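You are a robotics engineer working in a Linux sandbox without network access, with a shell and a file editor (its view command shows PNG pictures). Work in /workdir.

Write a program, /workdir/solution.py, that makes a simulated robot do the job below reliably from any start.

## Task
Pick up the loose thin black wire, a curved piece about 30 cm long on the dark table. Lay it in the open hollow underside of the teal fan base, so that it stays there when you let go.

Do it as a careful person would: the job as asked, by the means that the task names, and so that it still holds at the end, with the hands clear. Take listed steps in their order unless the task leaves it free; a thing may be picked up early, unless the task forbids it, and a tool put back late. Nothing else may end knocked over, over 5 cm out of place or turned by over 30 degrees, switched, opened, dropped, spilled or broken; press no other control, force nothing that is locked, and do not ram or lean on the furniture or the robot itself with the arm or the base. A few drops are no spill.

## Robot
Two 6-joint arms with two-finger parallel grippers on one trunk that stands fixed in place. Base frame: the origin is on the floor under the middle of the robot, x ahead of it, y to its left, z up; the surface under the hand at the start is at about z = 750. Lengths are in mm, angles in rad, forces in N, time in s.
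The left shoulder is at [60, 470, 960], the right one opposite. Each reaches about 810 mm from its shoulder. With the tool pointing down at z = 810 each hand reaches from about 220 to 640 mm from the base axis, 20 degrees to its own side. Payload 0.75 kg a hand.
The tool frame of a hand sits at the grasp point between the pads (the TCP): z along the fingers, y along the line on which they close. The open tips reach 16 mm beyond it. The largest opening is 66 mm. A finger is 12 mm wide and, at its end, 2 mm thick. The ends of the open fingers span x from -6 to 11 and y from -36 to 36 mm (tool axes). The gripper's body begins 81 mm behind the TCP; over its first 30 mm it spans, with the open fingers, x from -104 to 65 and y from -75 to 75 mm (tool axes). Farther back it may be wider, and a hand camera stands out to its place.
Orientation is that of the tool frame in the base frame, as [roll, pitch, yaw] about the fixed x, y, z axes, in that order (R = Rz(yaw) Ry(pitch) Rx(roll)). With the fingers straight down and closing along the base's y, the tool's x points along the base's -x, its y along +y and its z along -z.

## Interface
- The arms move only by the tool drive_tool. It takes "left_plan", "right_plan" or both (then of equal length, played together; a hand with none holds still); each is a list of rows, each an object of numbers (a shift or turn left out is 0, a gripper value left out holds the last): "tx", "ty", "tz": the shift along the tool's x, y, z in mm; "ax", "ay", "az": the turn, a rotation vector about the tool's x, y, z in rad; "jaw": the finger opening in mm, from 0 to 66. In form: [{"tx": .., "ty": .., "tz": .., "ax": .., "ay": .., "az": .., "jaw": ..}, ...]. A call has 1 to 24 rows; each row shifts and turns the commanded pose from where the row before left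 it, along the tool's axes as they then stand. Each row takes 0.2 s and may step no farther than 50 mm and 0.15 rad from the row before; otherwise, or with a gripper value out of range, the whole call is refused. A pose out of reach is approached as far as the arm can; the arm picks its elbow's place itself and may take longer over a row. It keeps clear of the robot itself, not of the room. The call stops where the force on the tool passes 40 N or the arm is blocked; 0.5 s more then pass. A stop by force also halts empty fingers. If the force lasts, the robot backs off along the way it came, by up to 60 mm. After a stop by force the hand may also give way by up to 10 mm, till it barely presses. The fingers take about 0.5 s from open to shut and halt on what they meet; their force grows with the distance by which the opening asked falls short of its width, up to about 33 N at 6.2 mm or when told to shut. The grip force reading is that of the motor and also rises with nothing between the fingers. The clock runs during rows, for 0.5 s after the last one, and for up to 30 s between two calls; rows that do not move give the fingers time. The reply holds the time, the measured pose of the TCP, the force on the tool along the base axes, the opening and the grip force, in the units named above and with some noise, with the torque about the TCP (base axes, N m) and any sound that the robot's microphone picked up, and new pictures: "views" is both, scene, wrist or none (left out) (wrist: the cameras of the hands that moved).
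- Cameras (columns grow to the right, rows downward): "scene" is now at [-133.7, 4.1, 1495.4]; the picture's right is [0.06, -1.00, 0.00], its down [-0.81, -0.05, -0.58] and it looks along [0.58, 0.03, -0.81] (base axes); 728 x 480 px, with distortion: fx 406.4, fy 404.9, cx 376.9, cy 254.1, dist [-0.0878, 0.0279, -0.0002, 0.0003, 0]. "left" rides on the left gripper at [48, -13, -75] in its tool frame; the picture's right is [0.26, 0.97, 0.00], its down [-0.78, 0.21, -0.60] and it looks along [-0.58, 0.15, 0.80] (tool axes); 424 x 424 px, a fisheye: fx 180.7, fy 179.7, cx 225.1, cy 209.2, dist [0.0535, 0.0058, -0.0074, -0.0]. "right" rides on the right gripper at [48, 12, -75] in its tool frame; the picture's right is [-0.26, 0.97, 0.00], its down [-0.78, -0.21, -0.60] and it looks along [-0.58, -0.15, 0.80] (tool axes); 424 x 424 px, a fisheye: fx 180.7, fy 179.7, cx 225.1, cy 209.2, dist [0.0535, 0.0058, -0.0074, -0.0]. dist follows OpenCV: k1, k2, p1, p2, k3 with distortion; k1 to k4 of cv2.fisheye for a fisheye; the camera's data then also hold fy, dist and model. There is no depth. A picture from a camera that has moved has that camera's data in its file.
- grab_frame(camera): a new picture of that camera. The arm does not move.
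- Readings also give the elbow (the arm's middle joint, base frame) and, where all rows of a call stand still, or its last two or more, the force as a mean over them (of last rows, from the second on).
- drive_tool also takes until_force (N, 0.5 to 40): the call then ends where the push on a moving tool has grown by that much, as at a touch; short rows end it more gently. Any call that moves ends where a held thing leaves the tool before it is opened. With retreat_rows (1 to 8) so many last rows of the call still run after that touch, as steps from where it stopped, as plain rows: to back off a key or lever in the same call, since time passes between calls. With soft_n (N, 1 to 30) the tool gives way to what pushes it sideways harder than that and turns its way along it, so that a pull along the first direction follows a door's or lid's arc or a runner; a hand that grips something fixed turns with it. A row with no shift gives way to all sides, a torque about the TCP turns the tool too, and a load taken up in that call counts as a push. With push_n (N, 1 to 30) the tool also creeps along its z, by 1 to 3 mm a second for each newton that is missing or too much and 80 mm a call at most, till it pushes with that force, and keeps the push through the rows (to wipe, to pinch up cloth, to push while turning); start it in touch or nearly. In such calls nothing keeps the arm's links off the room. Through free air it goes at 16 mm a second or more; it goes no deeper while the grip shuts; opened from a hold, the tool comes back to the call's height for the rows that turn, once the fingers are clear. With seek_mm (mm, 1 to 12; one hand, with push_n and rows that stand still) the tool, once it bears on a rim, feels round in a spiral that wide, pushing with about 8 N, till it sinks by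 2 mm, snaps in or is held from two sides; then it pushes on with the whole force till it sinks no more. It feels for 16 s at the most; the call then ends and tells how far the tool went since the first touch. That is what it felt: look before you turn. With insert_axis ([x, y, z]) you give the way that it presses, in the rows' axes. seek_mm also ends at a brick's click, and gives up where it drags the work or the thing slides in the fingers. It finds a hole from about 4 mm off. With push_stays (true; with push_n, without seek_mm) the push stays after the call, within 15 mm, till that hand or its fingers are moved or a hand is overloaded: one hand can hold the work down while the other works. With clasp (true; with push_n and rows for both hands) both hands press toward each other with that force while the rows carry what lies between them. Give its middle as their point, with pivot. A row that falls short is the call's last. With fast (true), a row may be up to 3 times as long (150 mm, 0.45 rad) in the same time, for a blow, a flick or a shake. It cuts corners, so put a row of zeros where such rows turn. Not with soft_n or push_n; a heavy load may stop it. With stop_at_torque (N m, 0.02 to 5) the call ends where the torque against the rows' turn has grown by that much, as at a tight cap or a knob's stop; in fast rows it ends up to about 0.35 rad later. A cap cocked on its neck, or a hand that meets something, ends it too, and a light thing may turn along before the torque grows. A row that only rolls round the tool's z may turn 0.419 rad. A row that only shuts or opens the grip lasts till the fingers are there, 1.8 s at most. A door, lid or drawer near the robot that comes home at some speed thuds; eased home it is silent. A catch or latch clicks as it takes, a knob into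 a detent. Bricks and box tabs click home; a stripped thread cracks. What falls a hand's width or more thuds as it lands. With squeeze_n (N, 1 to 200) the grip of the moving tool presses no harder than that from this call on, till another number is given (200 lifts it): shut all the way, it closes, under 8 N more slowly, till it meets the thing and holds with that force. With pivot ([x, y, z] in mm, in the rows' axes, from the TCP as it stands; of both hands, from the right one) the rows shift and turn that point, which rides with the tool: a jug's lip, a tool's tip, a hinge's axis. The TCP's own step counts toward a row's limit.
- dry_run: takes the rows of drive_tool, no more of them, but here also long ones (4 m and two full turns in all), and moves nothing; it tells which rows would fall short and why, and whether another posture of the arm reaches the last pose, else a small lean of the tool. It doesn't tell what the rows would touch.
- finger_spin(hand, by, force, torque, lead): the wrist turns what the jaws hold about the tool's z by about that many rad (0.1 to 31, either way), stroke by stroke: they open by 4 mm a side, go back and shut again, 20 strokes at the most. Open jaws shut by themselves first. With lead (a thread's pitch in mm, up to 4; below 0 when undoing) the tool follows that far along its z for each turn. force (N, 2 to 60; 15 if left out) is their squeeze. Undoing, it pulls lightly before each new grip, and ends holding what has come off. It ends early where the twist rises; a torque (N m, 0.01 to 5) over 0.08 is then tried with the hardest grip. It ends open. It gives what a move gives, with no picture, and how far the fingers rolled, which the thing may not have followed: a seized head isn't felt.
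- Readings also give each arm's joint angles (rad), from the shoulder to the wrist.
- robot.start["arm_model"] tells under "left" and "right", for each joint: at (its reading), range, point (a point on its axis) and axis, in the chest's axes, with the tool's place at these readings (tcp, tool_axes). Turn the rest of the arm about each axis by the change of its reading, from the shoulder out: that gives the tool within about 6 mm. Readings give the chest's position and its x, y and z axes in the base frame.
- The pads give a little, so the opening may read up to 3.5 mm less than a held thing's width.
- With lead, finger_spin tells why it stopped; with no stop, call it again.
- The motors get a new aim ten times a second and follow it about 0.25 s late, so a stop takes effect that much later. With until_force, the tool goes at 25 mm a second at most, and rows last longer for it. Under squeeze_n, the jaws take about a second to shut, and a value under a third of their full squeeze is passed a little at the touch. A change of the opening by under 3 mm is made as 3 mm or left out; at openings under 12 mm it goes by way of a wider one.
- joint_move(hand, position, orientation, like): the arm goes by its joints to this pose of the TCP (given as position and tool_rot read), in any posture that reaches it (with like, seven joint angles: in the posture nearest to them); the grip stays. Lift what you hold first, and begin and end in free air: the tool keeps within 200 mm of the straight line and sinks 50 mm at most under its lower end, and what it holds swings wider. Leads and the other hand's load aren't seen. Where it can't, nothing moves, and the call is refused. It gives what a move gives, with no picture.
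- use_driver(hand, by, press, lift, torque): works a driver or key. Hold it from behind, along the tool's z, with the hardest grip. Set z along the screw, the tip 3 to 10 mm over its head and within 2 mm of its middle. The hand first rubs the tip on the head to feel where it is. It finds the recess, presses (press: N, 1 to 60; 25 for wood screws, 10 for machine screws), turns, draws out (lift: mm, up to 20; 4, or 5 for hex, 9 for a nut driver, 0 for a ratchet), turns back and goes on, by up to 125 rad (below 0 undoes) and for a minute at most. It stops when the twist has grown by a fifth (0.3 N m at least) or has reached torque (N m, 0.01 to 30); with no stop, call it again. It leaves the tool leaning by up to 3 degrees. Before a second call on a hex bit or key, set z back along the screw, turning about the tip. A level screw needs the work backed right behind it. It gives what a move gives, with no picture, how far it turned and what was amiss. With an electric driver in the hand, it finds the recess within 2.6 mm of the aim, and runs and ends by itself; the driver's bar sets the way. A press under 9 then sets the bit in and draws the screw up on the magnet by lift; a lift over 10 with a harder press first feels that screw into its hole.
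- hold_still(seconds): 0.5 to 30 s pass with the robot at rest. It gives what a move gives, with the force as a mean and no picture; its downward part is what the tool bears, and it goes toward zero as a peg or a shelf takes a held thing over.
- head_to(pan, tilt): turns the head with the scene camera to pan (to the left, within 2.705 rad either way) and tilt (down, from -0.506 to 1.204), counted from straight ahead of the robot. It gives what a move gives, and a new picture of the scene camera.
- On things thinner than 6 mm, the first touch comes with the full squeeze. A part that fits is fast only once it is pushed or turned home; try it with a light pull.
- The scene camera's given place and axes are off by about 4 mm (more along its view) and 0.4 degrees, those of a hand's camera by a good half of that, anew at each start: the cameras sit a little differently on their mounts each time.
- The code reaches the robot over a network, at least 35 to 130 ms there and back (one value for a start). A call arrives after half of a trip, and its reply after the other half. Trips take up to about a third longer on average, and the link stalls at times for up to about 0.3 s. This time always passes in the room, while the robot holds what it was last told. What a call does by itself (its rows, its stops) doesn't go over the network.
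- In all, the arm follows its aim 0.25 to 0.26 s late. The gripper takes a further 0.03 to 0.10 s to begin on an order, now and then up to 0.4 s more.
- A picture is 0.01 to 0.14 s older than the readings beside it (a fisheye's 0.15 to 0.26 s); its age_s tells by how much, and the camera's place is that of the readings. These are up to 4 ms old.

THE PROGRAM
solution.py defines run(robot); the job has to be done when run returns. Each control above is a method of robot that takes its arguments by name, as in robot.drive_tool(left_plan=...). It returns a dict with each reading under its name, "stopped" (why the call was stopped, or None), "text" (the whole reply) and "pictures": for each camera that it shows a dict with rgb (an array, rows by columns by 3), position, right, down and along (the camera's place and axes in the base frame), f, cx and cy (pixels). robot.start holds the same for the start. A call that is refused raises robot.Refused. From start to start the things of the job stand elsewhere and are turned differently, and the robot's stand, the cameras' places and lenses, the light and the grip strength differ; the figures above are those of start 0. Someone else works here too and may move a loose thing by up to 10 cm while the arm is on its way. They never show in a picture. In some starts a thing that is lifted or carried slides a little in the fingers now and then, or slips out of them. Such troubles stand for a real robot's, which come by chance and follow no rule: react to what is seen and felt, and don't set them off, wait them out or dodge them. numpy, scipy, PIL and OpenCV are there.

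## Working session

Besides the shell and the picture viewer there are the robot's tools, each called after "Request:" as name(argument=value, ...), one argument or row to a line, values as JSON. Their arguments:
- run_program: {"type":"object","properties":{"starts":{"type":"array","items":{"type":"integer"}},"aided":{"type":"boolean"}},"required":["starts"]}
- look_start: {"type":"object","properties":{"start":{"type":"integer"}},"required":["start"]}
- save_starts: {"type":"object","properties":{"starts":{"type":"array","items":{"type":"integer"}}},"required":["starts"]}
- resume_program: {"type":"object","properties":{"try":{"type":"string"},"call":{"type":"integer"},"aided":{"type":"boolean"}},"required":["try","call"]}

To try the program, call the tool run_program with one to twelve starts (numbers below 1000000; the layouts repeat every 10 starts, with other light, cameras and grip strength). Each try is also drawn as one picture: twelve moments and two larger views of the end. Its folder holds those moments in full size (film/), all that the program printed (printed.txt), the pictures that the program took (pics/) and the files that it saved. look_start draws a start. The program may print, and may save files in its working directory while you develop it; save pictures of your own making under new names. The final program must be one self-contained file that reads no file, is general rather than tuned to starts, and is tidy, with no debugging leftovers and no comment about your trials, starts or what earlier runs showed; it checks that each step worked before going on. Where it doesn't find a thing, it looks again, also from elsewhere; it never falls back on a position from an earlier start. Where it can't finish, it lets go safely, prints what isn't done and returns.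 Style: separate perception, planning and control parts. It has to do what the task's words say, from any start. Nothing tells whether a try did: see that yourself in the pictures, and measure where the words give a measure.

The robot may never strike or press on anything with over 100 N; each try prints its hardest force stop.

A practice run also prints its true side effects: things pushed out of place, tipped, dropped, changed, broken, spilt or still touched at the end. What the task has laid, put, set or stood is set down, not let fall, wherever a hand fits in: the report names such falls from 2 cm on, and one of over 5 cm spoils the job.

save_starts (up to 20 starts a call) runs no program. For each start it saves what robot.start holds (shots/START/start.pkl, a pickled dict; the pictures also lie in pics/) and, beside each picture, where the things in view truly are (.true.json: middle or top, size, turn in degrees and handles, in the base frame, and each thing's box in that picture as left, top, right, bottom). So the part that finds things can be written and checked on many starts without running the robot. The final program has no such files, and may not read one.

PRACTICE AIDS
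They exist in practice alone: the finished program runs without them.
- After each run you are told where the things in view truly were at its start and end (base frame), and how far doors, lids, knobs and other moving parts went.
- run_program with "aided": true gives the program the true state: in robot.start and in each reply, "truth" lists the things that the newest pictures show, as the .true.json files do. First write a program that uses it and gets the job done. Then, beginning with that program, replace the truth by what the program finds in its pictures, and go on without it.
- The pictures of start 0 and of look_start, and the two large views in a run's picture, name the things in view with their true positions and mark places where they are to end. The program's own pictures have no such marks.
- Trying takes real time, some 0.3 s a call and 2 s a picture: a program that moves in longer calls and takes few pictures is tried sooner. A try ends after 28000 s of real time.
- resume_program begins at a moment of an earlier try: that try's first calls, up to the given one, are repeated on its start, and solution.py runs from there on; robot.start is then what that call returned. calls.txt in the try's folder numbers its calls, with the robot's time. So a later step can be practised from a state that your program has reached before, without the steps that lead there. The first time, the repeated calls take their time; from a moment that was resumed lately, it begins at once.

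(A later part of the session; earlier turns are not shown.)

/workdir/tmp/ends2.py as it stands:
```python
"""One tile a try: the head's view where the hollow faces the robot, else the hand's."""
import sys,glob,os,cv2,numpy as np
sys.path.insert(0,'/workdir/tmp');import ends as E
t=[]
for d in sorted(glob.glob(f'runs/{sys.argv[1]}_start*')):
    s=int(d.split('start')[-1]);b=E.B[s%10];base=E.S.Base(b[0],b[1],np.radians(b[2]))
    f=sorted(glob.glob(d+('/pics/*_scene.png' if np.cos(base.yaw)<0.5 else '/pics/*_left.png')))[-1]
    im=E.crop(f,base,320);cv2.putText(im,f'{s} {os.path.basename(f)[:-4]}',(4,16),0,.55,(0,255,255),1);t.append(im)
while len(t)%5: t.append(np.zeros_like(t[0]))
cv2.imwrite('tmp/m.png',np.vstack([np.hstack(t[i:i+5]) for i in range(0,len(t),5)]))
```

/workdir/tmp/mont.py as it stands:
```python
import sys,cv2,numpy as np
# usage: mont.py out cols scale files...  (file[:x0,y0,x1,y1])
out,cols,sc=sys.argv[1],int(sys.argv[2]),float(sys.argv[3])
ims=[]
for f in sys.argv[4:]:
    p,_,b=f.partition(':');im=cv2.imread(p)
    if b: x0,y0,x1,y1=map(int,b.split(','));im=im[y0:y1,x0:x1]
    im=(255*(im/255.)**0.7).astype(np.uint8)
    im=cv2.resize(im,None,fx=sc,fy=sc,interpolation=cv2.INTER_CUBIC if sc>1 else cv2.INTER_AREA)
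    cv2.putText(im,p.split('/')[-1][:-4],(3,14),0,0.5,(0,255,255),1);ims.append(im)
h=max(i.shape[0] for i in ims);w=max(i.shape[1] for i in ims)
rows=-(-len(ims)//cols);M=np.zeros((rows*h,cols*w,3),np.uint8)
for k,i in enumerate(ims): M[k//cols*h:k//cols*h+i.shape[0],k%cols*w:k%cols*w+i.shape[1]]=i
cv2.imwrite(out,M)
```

View /workdir/tmp/m.png

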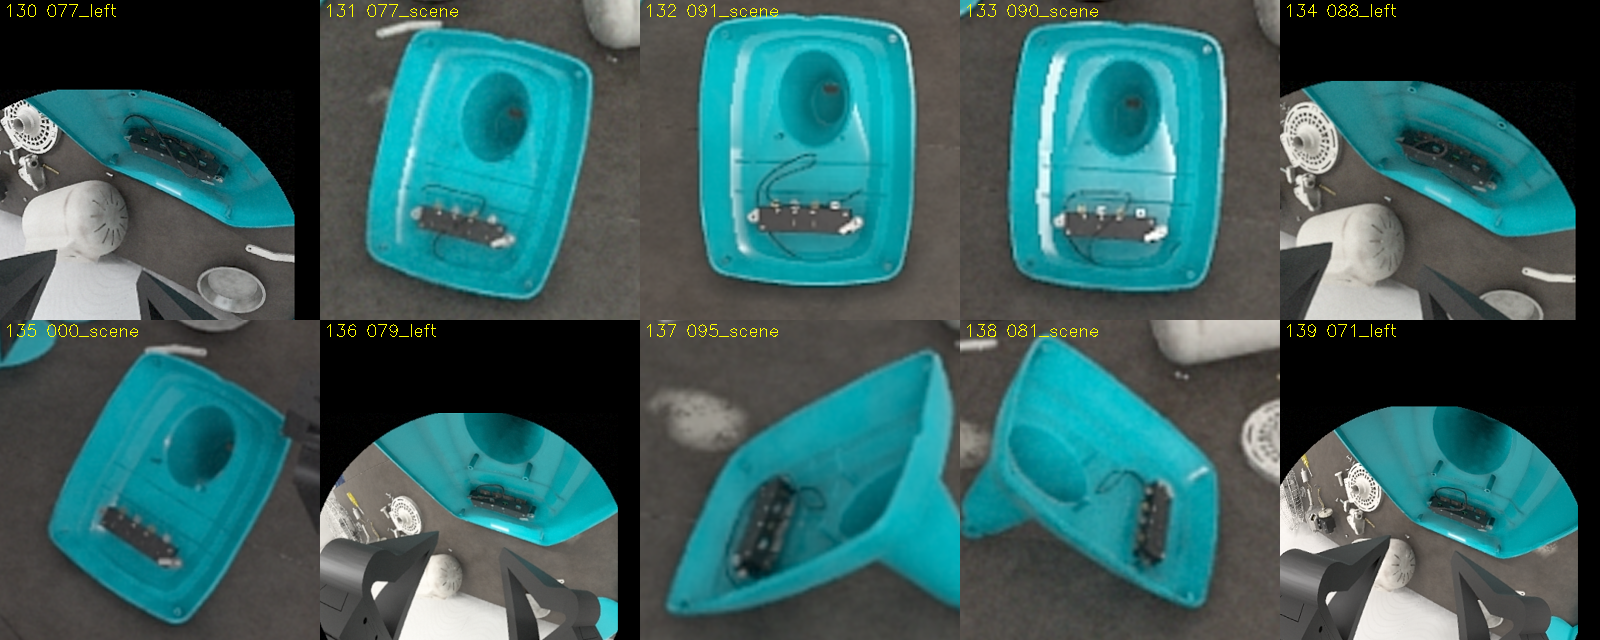

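Request:
run_program(
  starts=[140,141,142,143,144,145,146,147,148,149],
)

```text
start 140: the program ran to its end; ended at 103 s after 73 calls; force stops 0; side effects: none; picture: runs/044_start140/film.png
truly, at the start (base frame, mm): black wire middle [250.0, 233.0, 751.0]; fan base middle [562.0, 151.0, 785.0], turned -7.0 degrees
truly, at the end (base frame, mm): black wire middle [644.0, 128.0, 784.0]; fan base middle [562.0, 151.0, 785.0], turned -7.0 degrees; pliers middle [321.0, 642.0, 758.0], turned 0.0 degrees; insulating tape middle [490.0, 610.0, 759.0], turned -90.0 degrees; yellow screwdriver middle [574.0, -418.0, 758.0], turned -51.0 degrees; capacitor middle [619.0, -442.0, 761.0], turned -14.0 degrees; paint brush middle [560.0, 705.0, 757.0], turned 7.0 degrees
truly, parts that move: off key slides from 0 (shut) to 6 (open) mm: -0 at the start, -0 to -0 on the way, -0 at the end; low key slides from 0 (shut) to 6 (open) mm: -0 at the start, -0 to -0 on the way, -0 at the end; medium key slides from 0 (shut) to 6 (open) mm: -0 at the start, -0 to -0 on the way, -0 at the end; high key slides from 0 (shut) to 6 (open) mm: -0 at the start, -0 to -0 on the way, -0 at the end

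start 141: the program ran to its end; ended at 106 s after 66 calls; force stops 0; side effects: none; picture: runs/044_start141/film.png
truly, at the start (base frame, mm): black wire middle [300.0, 183.0, 751.0]; fan base middle [535.0, 103.0, 785.0], turned 172.0 degrees; speed switch middle [449.0, 119.0, 789.0], turned 172.0 degrees
truly, at the end (base frame, mm): black wire middle [449.0, 107.0, 782.0]; fan base middle [535.0, 103.0, 785.0], turned 172.0 degrees; pliers middle [371.0, 592.0, 758.0], turned 0.0 degrees; insulating tape middle [540.0, 560.0, 759.0], turned -90.0 degrees; yellow screwdriver middle [624.0, -468.0, 758.0], turned -51.0 degrees; paint brush middle [610.0, 655.0, 757.0], turned 7.0 degrees; capacitor middle [669.0, -492.0, 761.0], turned -14.0 degrees
truly, parts that move: low key slides from 0 (shut) to 6 (open) mm: -0 at the start, -0 to -0 on the way, -0 at the end; medium key slides from 0 (shut) to 6 (open) mm: -0 at the start, -0 to -0 on the way, -0 at the end; off key slides from 0 (shut) to 6 (open) mm: -0 at the start, -0 to -0 on the way, -0 at the end; high key slides from 0 (shut) to 6 (open) mm: -0 at the start, -0 to -0 on the way, -0 at the end

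start 142: the program ran to its end; ended at 119 s after 72 calls; force stops 0; side effects: none; picture: runs/044_start142/film.png
truly, at the start (base frame, mm): black wire middle [300.0, 233.0, 751.0]; fan base middle [474.0, 188.0, 785.0], turned -176.0 degrees; speed switch middle [387.0, 186.0, 789.0], turned -176.0 degrees; pliers middle [371.0, 642.0, 758.0], turned 0.0 degrees; insulating tape middle [540.0, 610.0, 759.0], turned -90.0 degrees
truly, at the end (base frame, mm): black wire middle [383.0, 178.0, 779.0]; fan base middle [474.0, 188.0, 785.0], turned -176.0 degrees; pliers middle [371.0, 642.0, 758.0], turned 0.0 degrees; insulating tape middle [540.0, 610.0, 759.0], turned -90.0 degrees; yellow screwdriver middle [624.0, -418.0, 758.0], turned -51.0 degrees; high key middle [398.0, 215.0, 770.0], slid to -0.0 (shut 0.0, open 6.0); speed switch middle [387.0, 186.0, 789.0], turned -176.0 degrees; medium key middle [400.0, 196.0, 770.0], slid to -0.0 (shut 0.0, open 6.0); low key middle [401.0, 178.0, 770.0], slid to -0.0 (shut 0.0, open 6.0); capacitor middle [669.0, -442.0, 761.0], turned -14.0 degrees
truly, parts that move: low key slides from 0 (shut) to 6 (open) mm: -0 at the start, -0 to -0 on the way, -0 at the end; medium key slides from 0 (shut) to 6 (open) mm: -0 at the start, -0 to -0 on the way, -0 at the end; off key slides from 0 (shut) to 6 (open) mm: -0 at the start, -0 to -0 on the way, -0 at the end; high key slides from 0 (shut) to 6 (open) mm: -0 at the start, -0 to -0 on the way, -0 at the end

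start 143: the program ran to its end; ended at 103 s after 69 calls; force stops 0; side effects: none; picture: runs/044_start143/film.png
truly, at the start (base frame, mm): black wire middle [300.0, 183.0, 751.0]; fan base middle [547.0, 140.0, 785.0], turned -176.0 degrees; speed switch middle [460.0, 138.0, 789.0], turned -176.0 degrees
truly, at the end (base frame, mm): black wire middle [452.0, 139.0, 773.0]; fan base middle [547.0, 140.0, 785.0], turned -176.0 degrees; pliers middle [371.0, 592.0, 758.0], turned 0.0 degrees; insulating tape middle [540.0, 560.0, 759.0], turned -90.0 degrees; yellow screwdriver middle [624.0, -468.0, 758.0], turned -51.0 degrees; paint brush middle [610.0, 655.0, 757.0], turned 7.0 degrees; capacitor middle [669.0, -492.0, 761.0], turned -14.0 degrees
truly, parts that move: low key slides from 0 (shut) to 6 (open) mm: -0 at the start, -0 to -0 on the way, -0 at the end; medium key slides from 0 (shut) to 6 (open) mm: -0 at the start, -0 to -0 on the way, -0 at the end; off key slides from 0 (shut) to 6 (open) mm: -0 at the start, -0 to -0 on the way, -0 at the end; high key slides from 0 (shut) to 6 (open) mm: -0 at the start, -0 to -0 on the way, -0 at the end

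start 144: the program ran to its end; ended at 102 s after 70 calls; force stops 0; side effects: none; picture: runs/044_start144/film.png
truly, at the start (base frame, mm): black wire middle [250.0, 233.0, 751.0]; fan base middle [544.0, 145.0, 785.0], turned -11.0 degrees; insulating tape middle [490.0, 610.0, 759.0], turned -90.0 degrees; pliers middle [321.0, 642.0, 758.0], turned 0.0 degrees; front cover middle [628.0, -94.0, 765.0], turned -74.0 degrees
truly, at the end (base frame, mm): black wire middle [641.0, 104.0, 782.0]; fan base middle [544.0, 145.0, 785.0], turned -11.0 degrees; pliers middle [321.0, 642.0, 758.0], turned 0.0 degrees; insulating tape middle [490.0, 610.0, 759.0], turned -90.0 degrees; yellow screwdriver middle [574.0, -418.0, 758.0], turned -51.0 degrees; capacitor middle [619.0, -442.0, 761.0], turned -14.0 degrees; paint brush middle [560.0, 705.0, 757.0], turned 7.0 degrees
truly, parts that move: low key slides from 0 (shut) to 6 (open) mm: -0 at the start, -0 to -0 on the way, -0 at the end; off key slides from 0 (shut) to 6 (open) mm: -0 at the start, -0 to -0 on the way, -0 at the end; medium key slides from 0 (shut) to 6 (open) mm: -0 at the start, -0 to -0 on the way, -0 at the end; high key slides from 0 (shut) to 6 (open) mm: -0 at the start, -0 to -0 on the way, -0 at the end
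Not done: the wire is not known to lie in the fan base, because a piece too short to be gripped hangs over the rim.

start 145: the program ran to its end; ended at 104 s after 68 calls; force stops 0; side effects: none; picture: runs/044_start145/film.png
truly, at the start (base frame, mm): black wire middle [250.0, 233.0, 751.0]; fan base middle [481.0, 188.0, 785.0], turned 166.0 degrees; yellow screwdriver middle [574.0, -418.0, 758.0], turned -51.0 degrees; capacitor middle [619.0, -442.0, 761.0], turned -14.0 degrees; pliers middle [321.0, 642.0, 758.0], turned 0.0 degrees; insulating tape middle [490.0, 610.0, 759.0], turned -90.0 degrees; speed switch middle [397.0, 212.0, 789.0], turned 166.0 degrees; guard nut middle [703.0, -525.0, 757.0], turned -90.0 degrees; white motor lead middle [700.0, -334.0, 762.0]; yellow motor lead middle [698.0, -333.0, 758.0]; bottom plate middle [721.0, -642.0, 798.0], turned -83.0 degrees; rear guard middle [704.0, -687.0, 815.0], turned -90.0 degrees; paint brush middle [560.0, 705.0, 757.0], turned 7.0 degrees
truly, at the end (base frame, mm): black wire middle [412.0, 190.0, 799.0]; fan base middle [481.0, 188.0, 785.0], turned 166.0 degrees; yellow screwdriver middle [574.0, -418.0, 758.0], turned -51.0 degrees; pliers middle [321.0, 642.0, 758.0], turned 0.0 degrees; capacitor middle [619.0, -442.0, 761.0], turned -14.0 degrees; insulating tape middle [490.0, 610.0, 759.0], turned -90.0 degrees; high key middle [417.0, 236.0, 770.0], slid to -0.0 (shut 0.0, open 6.0); speed switch middle [397.0, 212.0, 789.0], turned 166.0 degrees; medium key middle [412.0, 218.0, 770.0], slid to -0.0 (shut 0.0, open 6.0); guard nut middle [703.0, -525.0, 757.0], turned -90.0 degrees; low key middle [408.0, 200.0, 770.0], slid to -0.0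 (shut 0.0, open 6.0); paint brush middle [560.0, 705.0, 757.0], turned 7.0 degrees; off key middle [404.0, 182.0, 770.0], slid to -0.0 (shut 0.0, open 6.0); bottom plate middle [721.0, -642.0, 798.0], turned -83.0 degrees; rear guard middle [704.0, -687.0, 815.0], turned -90.0 degrees; swing knob middle [616.0, -185.0, 758.0], turned -95.0 degrees
truly, parts that move: low key slides from 0 (shut) to 6 (open) mm: -0 at the start, -0 to -0 on the way, -0 at the end; medium key slides from 0 (shut) to 6 (open) mm: -0 at the start, -0 to -0 on the way, -0 at the end; off key slides from 0 (shut) to 6 (open) mm: -0 at the start, -0 to -0 on the way, -0 at the end; high key slides from 0 (shut) to 6 (open) mm: -0 at the start, -0 to -0 on the way, -0 at the end

start 146: the program ran to its end; ended at 118 s after 73 calls; force stops 0; side effects: none; picture: runs/044_start146/film.png
truly, at the start (base frame, mm): black wire middle [250.0, 183.0, 751.0]; fan base middle [476.0, 138.0, 785.0], turned -7.0 degrees; yellow screwdriver middle [574.0, -468.0, 758.0], turned -51.0 degrees; capacitor middle [619.0, -492.0, 761.0], turned -14.0 degrees; white motor lead middle [700.0, -384.0, 762.0]; yellow motor lead middle [698.0, -383.0, 758.0]; swing knob middle [616.0, -235.0, 758.0], turned -95.0 degrees; red motor lead middle [708.0, -386.0, 758.0]; guard nut middle [703.0, -575.0, 757.0], turned -90.0 degrees; crank wheel middle [729.0, -312.0, 785.0], turned to 0.0 degrees (shut 0.0, open 360.0); motor shaft middle [770.0, -464.0, 789.0], turned to -0.1 degrees (shut 0.0, open 360.0)
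truly, at the end (base frame, mm): black wire middle [555.0, 109.0, 783.0]; fan base middle [476.0, 138.0, 785.0], turned -7.0 degrees; yellow screwdriver middle [574.0, -468.0, 758.0], turned -51.0 degrees; pliers middle [321.0, 592.0, 758.0], turned 0.0 degrees; insulating tape middle [490.0, 560.0, 759.0], turned -90.0 degrees; capacitor middle [619.0, -492.0, 761.0], turned -14.0 degrees; paint brush middle [560.0, 655.0, 757.0], turned 7.0 degrees; white motor lead middle [700.0, -384.0, 762.0]; yellow motor lead middle [698.0, -383.0, 758.0]; swing knob middle [616.0, -235.0, 758.0], turned -95.0 degrees; guard nut middle [703.0, -575.0, 757.0], turned -90.0 degrees; crank wheel middle [729.0, -312.0, 785.0], turned to 0.0 degrees (shut 0.0, open 360.0); motor shaft middle [770.0, -464.0, 789.0], turned to -0.1 degrees (shut 0.0, open 360.0)
truly, parts that move: crank wheel turns from 0 (shut) to 360 (open) degrees: 0 at the start, 0 to 0 on the way, 0 at the end; motor shaft turns from 0 (shut) to 360 (open) degrees: -0.1 at the start, -0.1 to -0.1 on the way, -0.1 at the end; high key slides from 0 (shut) to 6 (open) mm: -0 at the start, -0 to -0 on the way, -0 at the end; off key slides from 0 (shut) to 6 (open) mm: -0 at the start, -0 to -0 on the way, -0 at the end; low key slides from 0 (shut) to 6 (open) mm: -0 at the start, -0 to -0 on the way, -0 at the end; medium key slides from 0 (shut) to 6 (open) mm: -0 at the start, -0 to -0 on the way, -0 at the end

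start 147: the program ran to its end; ended at 111 s after 77 calls; force stops 0; side effects: none; picture: runs/044_start147/film.png
truly, at the start (base frame, mm): black wire middle [250.0, 183.0, 751.0]; fan base middle [428.0, 46.0, 785.0], turned 83.0 degrees; speed switch middle [442.0, 132.0, 789.0], turned 83.0 degrees; insulating tape middle [490.0, 560.0, 759.0], turned -90.0 degrees; pliers middle [321.0, 592.0, 758.0], turned 0.0 degrees
truly, at the end (base frame, mm): black wire middle [448.0, 104.0, 796.0]; fan base middle [428.0, 46.0, 785.0], turned 83.0 degrees; pliers middle [321.0, 592.0, 758.0], turned 0.0 degrees; insulating tape middle [490.0, 560.0, 759.0], turned -90.0 degrees; yellow screwdriver middle [574.0, -468.0, 758.0], turned -51.0 degrees; capacitor middle [619.0, -492.0, 761.0], turned -14.0 degrees; paint brush middle [560.0, 655.0, 757.0], turned 7.0 degrees
truly, parts that move: off key slides from 0 (shut) to 6 (open) mm: -0 at the start, -0 to -0 on the way, -0 at the end; low key slides from 0 (shut) to 6 (open) mm: -0 at the start, -0 to -0 on the way, -0 at the end

start 148: the program ran to its end; ended at 89 s after 66 calls; force stops 0; side effects: none; picture: runs/044_start148/film.png
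truly, at the start (base frame, mm): black wire middle [250.0, 283.0, 751.0]; fan base middle [473.0, 180.0, 785.0], turned -89.0 degrees; yellow screwdriver middle [574.0, -368.0, 758.0], turned -51.0 degrees; capacitor middle [619.0, -392.0, 761.0], turned -14.0 degrees; capacitor lead middle [678.0, -386.0, 755.0]; guard nut middle [703.0, -475.0, 757.0], turned -90.0 degrees; rear guard middle [704.0, -637.0, 815.0], turned -90.0 degrees; bottom plate middle [721.0, -592.0, 798.0], turned -83.0 degrees; front guard middle [704.0, -637.0, 786.0], turned -90.0 degrees; white motor lead middle [700.0, -284.0, 762.0]
truly, at the end (base frame, mm): black wire middle [450.0, 99.0, 784.0]; fan base middle [473.0, 180.0, 785.0], turned -89.0 degrees; yellow screwdriver middle [574.0, -368.0, 758.0], turned -51.0 degrees; capacitor middle [619.0, -392.0, 761.0], turned -14.0 degrees; pliers middle [321.0, 692.0, 758.0], turned 0.0 degrees; insulating tape middle [490.0, 660.0, 759.0], turned -90.0 degrees; guard nut middle [703.0, -475.0, 757.0], turned -90.0 degrees; rear guard middle [704.0, -637.0, 815.0], turned -90.0 degrees; bottom plate middle [721.0, -592.0, 798.0], turned -83.0 degrees; front guard middle [704.0, -637.0, 786.0], turned -90.0 degrees; white motor lead middle [700.0, -284.0, 762.0]
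truly, parts that move: high key slides from 0 (shut) to 6 (open) mm: -0 at the start, -0 to -0 on the way, -0 at the end; medium key slides from 0 (shut) to 6 (open) mm: -0 at the start, -0 to -0 on the way, -0 at the end; low key slides from 0 (shut) to 6 (open) mm: -0 at the start, -0 to -0 on the way, -0 at the end; off key slides from 0 (shut) to 6 (open) mm: -0 at the start, -0 to -0 on the way, -0 at the end; crank wheel turns from 0 (shut) to 360 (open) degrees: 0 at the start, 0 to 0 on the way, 0 at the end

start 149: the program ran to its end; ended at 92 s after 65 calls; force stops 0; side effects: none; picture: runs/044_start149/film.png
truly, at the start (base frame, mm): black wire middle [250.0, 283.0, 751.0]; fan base middle [516.0, 193.0, 785.0], turned 3.0 degrees; yellow screwdriver middle [574.0, -368.0, 758.0], turned -51.0 degrees; capacitor middle [619.0, -392.0, 761.0], turned -14.0 degrees; guard nut middle [703.0, -475.0, 757.0], turned -90.0 degrees; rear guard middle [704.0, -637.0, 815.0], turned -90.0 degrees; bottom plate middle [721.0, -592.0, 798.0], turned -83.0 degrees; front guard middle [704.0, -637.0, 786.0], turned -90.0 degrees
truly, at the end (base frame, mm): black wire middle [601.0, 177.0, 782.0]; fan base middle [516.0, 193.0, 785.0], turned 3.0 degrees; yellow screwdriver middle [574.0, -368.0, 758.0], turned -51.0 degrees; capacitor middle [619.0, -392.0, 761.0], turned -14.0 degrees; pliers middle [321.0, 692.0, 758.0], turned 0.0 degrees; insulating tape middle [490.0, 660.0, 759.0], turned -90.0 degrees; capacitor lead middle [678.0, -386.0, 755.0]; guard nut middle [703.0, -475.0, 757.0], turned -90.0 degrees; rear guard middle [704.0, -637.0, 815.0], turned -90.0 degrees; bottom plate middle [721.0, -592.0, 798.0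], turned -83.0 degrees; front guard middle [704.0, -637.0, 786.0], turned -90.0 degrees; white motor lead middle [700.0, -284.0, 762.0]
truly, parts that move: high key slides from 0 (shut) to 6 (open) mm: -0 at the start, -0 to -0 on the way, -0 at the end; off key slides from 0 (shut) to 6 (open) mm: -0 at the start, -0 to -0 on the way, -0 at the end; low key slides from 0 (shut) to 6 (open) mm: -0 at the start, -0 to -0 on the way, -0 at the end; medium key slides from 0 (shut) to 6 (open) mm: -0 at the start, -0 to -0 on the way, -0 at the end
```

```bash
cd /workdir && export OMP_NUM_THREADS=1 OPENBLAS_NUM_THREADS=1 && python3 tmp/ends2.py 044 && ls runs/044_start144 runs/044_start144/pics && cat runs/044_start144/printed.txt && cmp solution.py tmp/final_v5.py && echo same
```

```text
runs/044_start144:
calls.txt
film
film.png
pics
printed.txt
solution.py

runs/044_start144/pics:
000_left.json
000_left.png
000_right.json
000_right.png
000_scene.json
000_scene.png
003_scene.json
003_scene.png
004_scene.json
004_scene.png
005_scene.json
005_scene.png
006_scene.json
006_scene.png
009_left.json
009_left.png
018_scene.json
018_scene.png
020_left.json
020_left.png
022_left.json
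022_left.png
037_scene.json
037_scene.png
047_left.json
047_left.png
054_left.json
054_left.png
071_left.json
071_left.png
073_left.json
073_left.png
074_left.json
074_left.png
075_left.json
075_left.png
083_scene.json
083_scene.png
Not done: the wire is not known to lie in the fan base, because a piece too short to be gripped hangs over the rim.
same
```

View /workdir/tmp/m.png

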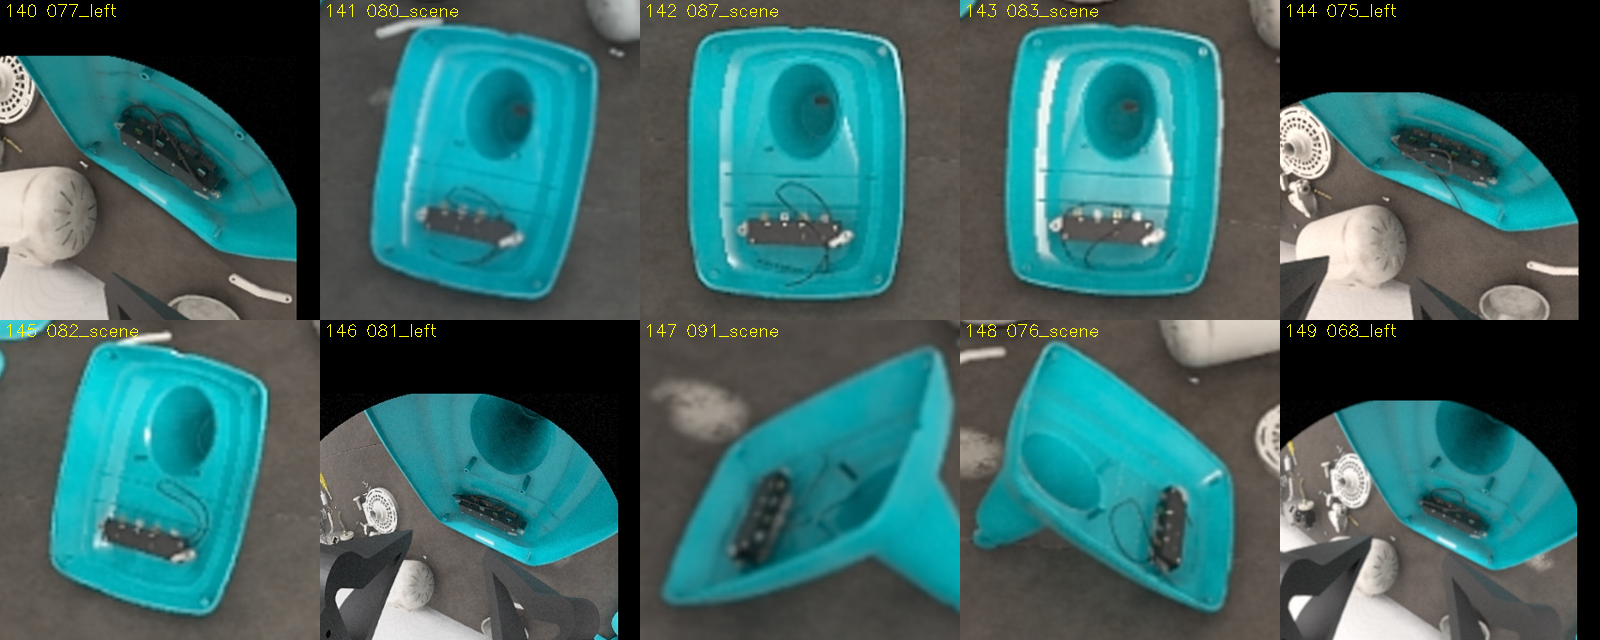

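```bash
cd /workdir && ls runs/044_start144/film && python3 tmp/mont.py tmp/m.png 3 3 runs/044_start144/pics/071_left.png:130,0,340,210 runs/044_start144/pics/073_left.png:130,0,340,210 runs/044_start144/pics/074_left.png:130,0,340,210 runs/044_start144/pics/075_left.png:130,0,340,210 runs/044_start144/pics/054_left.png:130,0,340,210 runs/044_start144/pics/047_left.png:130,0,340,210; tail -25 runs/044_start144/calls.txt | cut -c1-160
```

```text
00_0s.png
01_6s.png
02_16s.png
03_28s.png
04_35s.png
05_48s.png
06_48s.png
07_66s.png
08_77s.png
09_88s.png
10_101s.png
11_102s.png
46 69.8 s drive_tool
47 69.9 s grab_frame
48 71.7 s drive_tool
49 73.5 s drive_tool
50 75.4 s drive_tool
51 77.0 s drive_tool
52 78.8 s drive_tool
53 80.2 s drive_tool
54 81.6 s drive_tool
55 82.4 s drive_tool
56 84.0 s drive_tool
57 85.4 s drive_tool
58 86.8 s drive_tool
59 88.2 s drive_tool
60 88.3 s grab_frame
61 89.9 s drive_tool
62 90.0 s grab_frame
63 90.2 s grab_frame
64 90.3 s grab_frame
65 92.0 s drive_tool
66 93.4 s drive_tool
67 95.2 s drive_tool
68 98.4 s drive_tool
69 101.4 s drive_tool
70 101.5 s grab_frame
```

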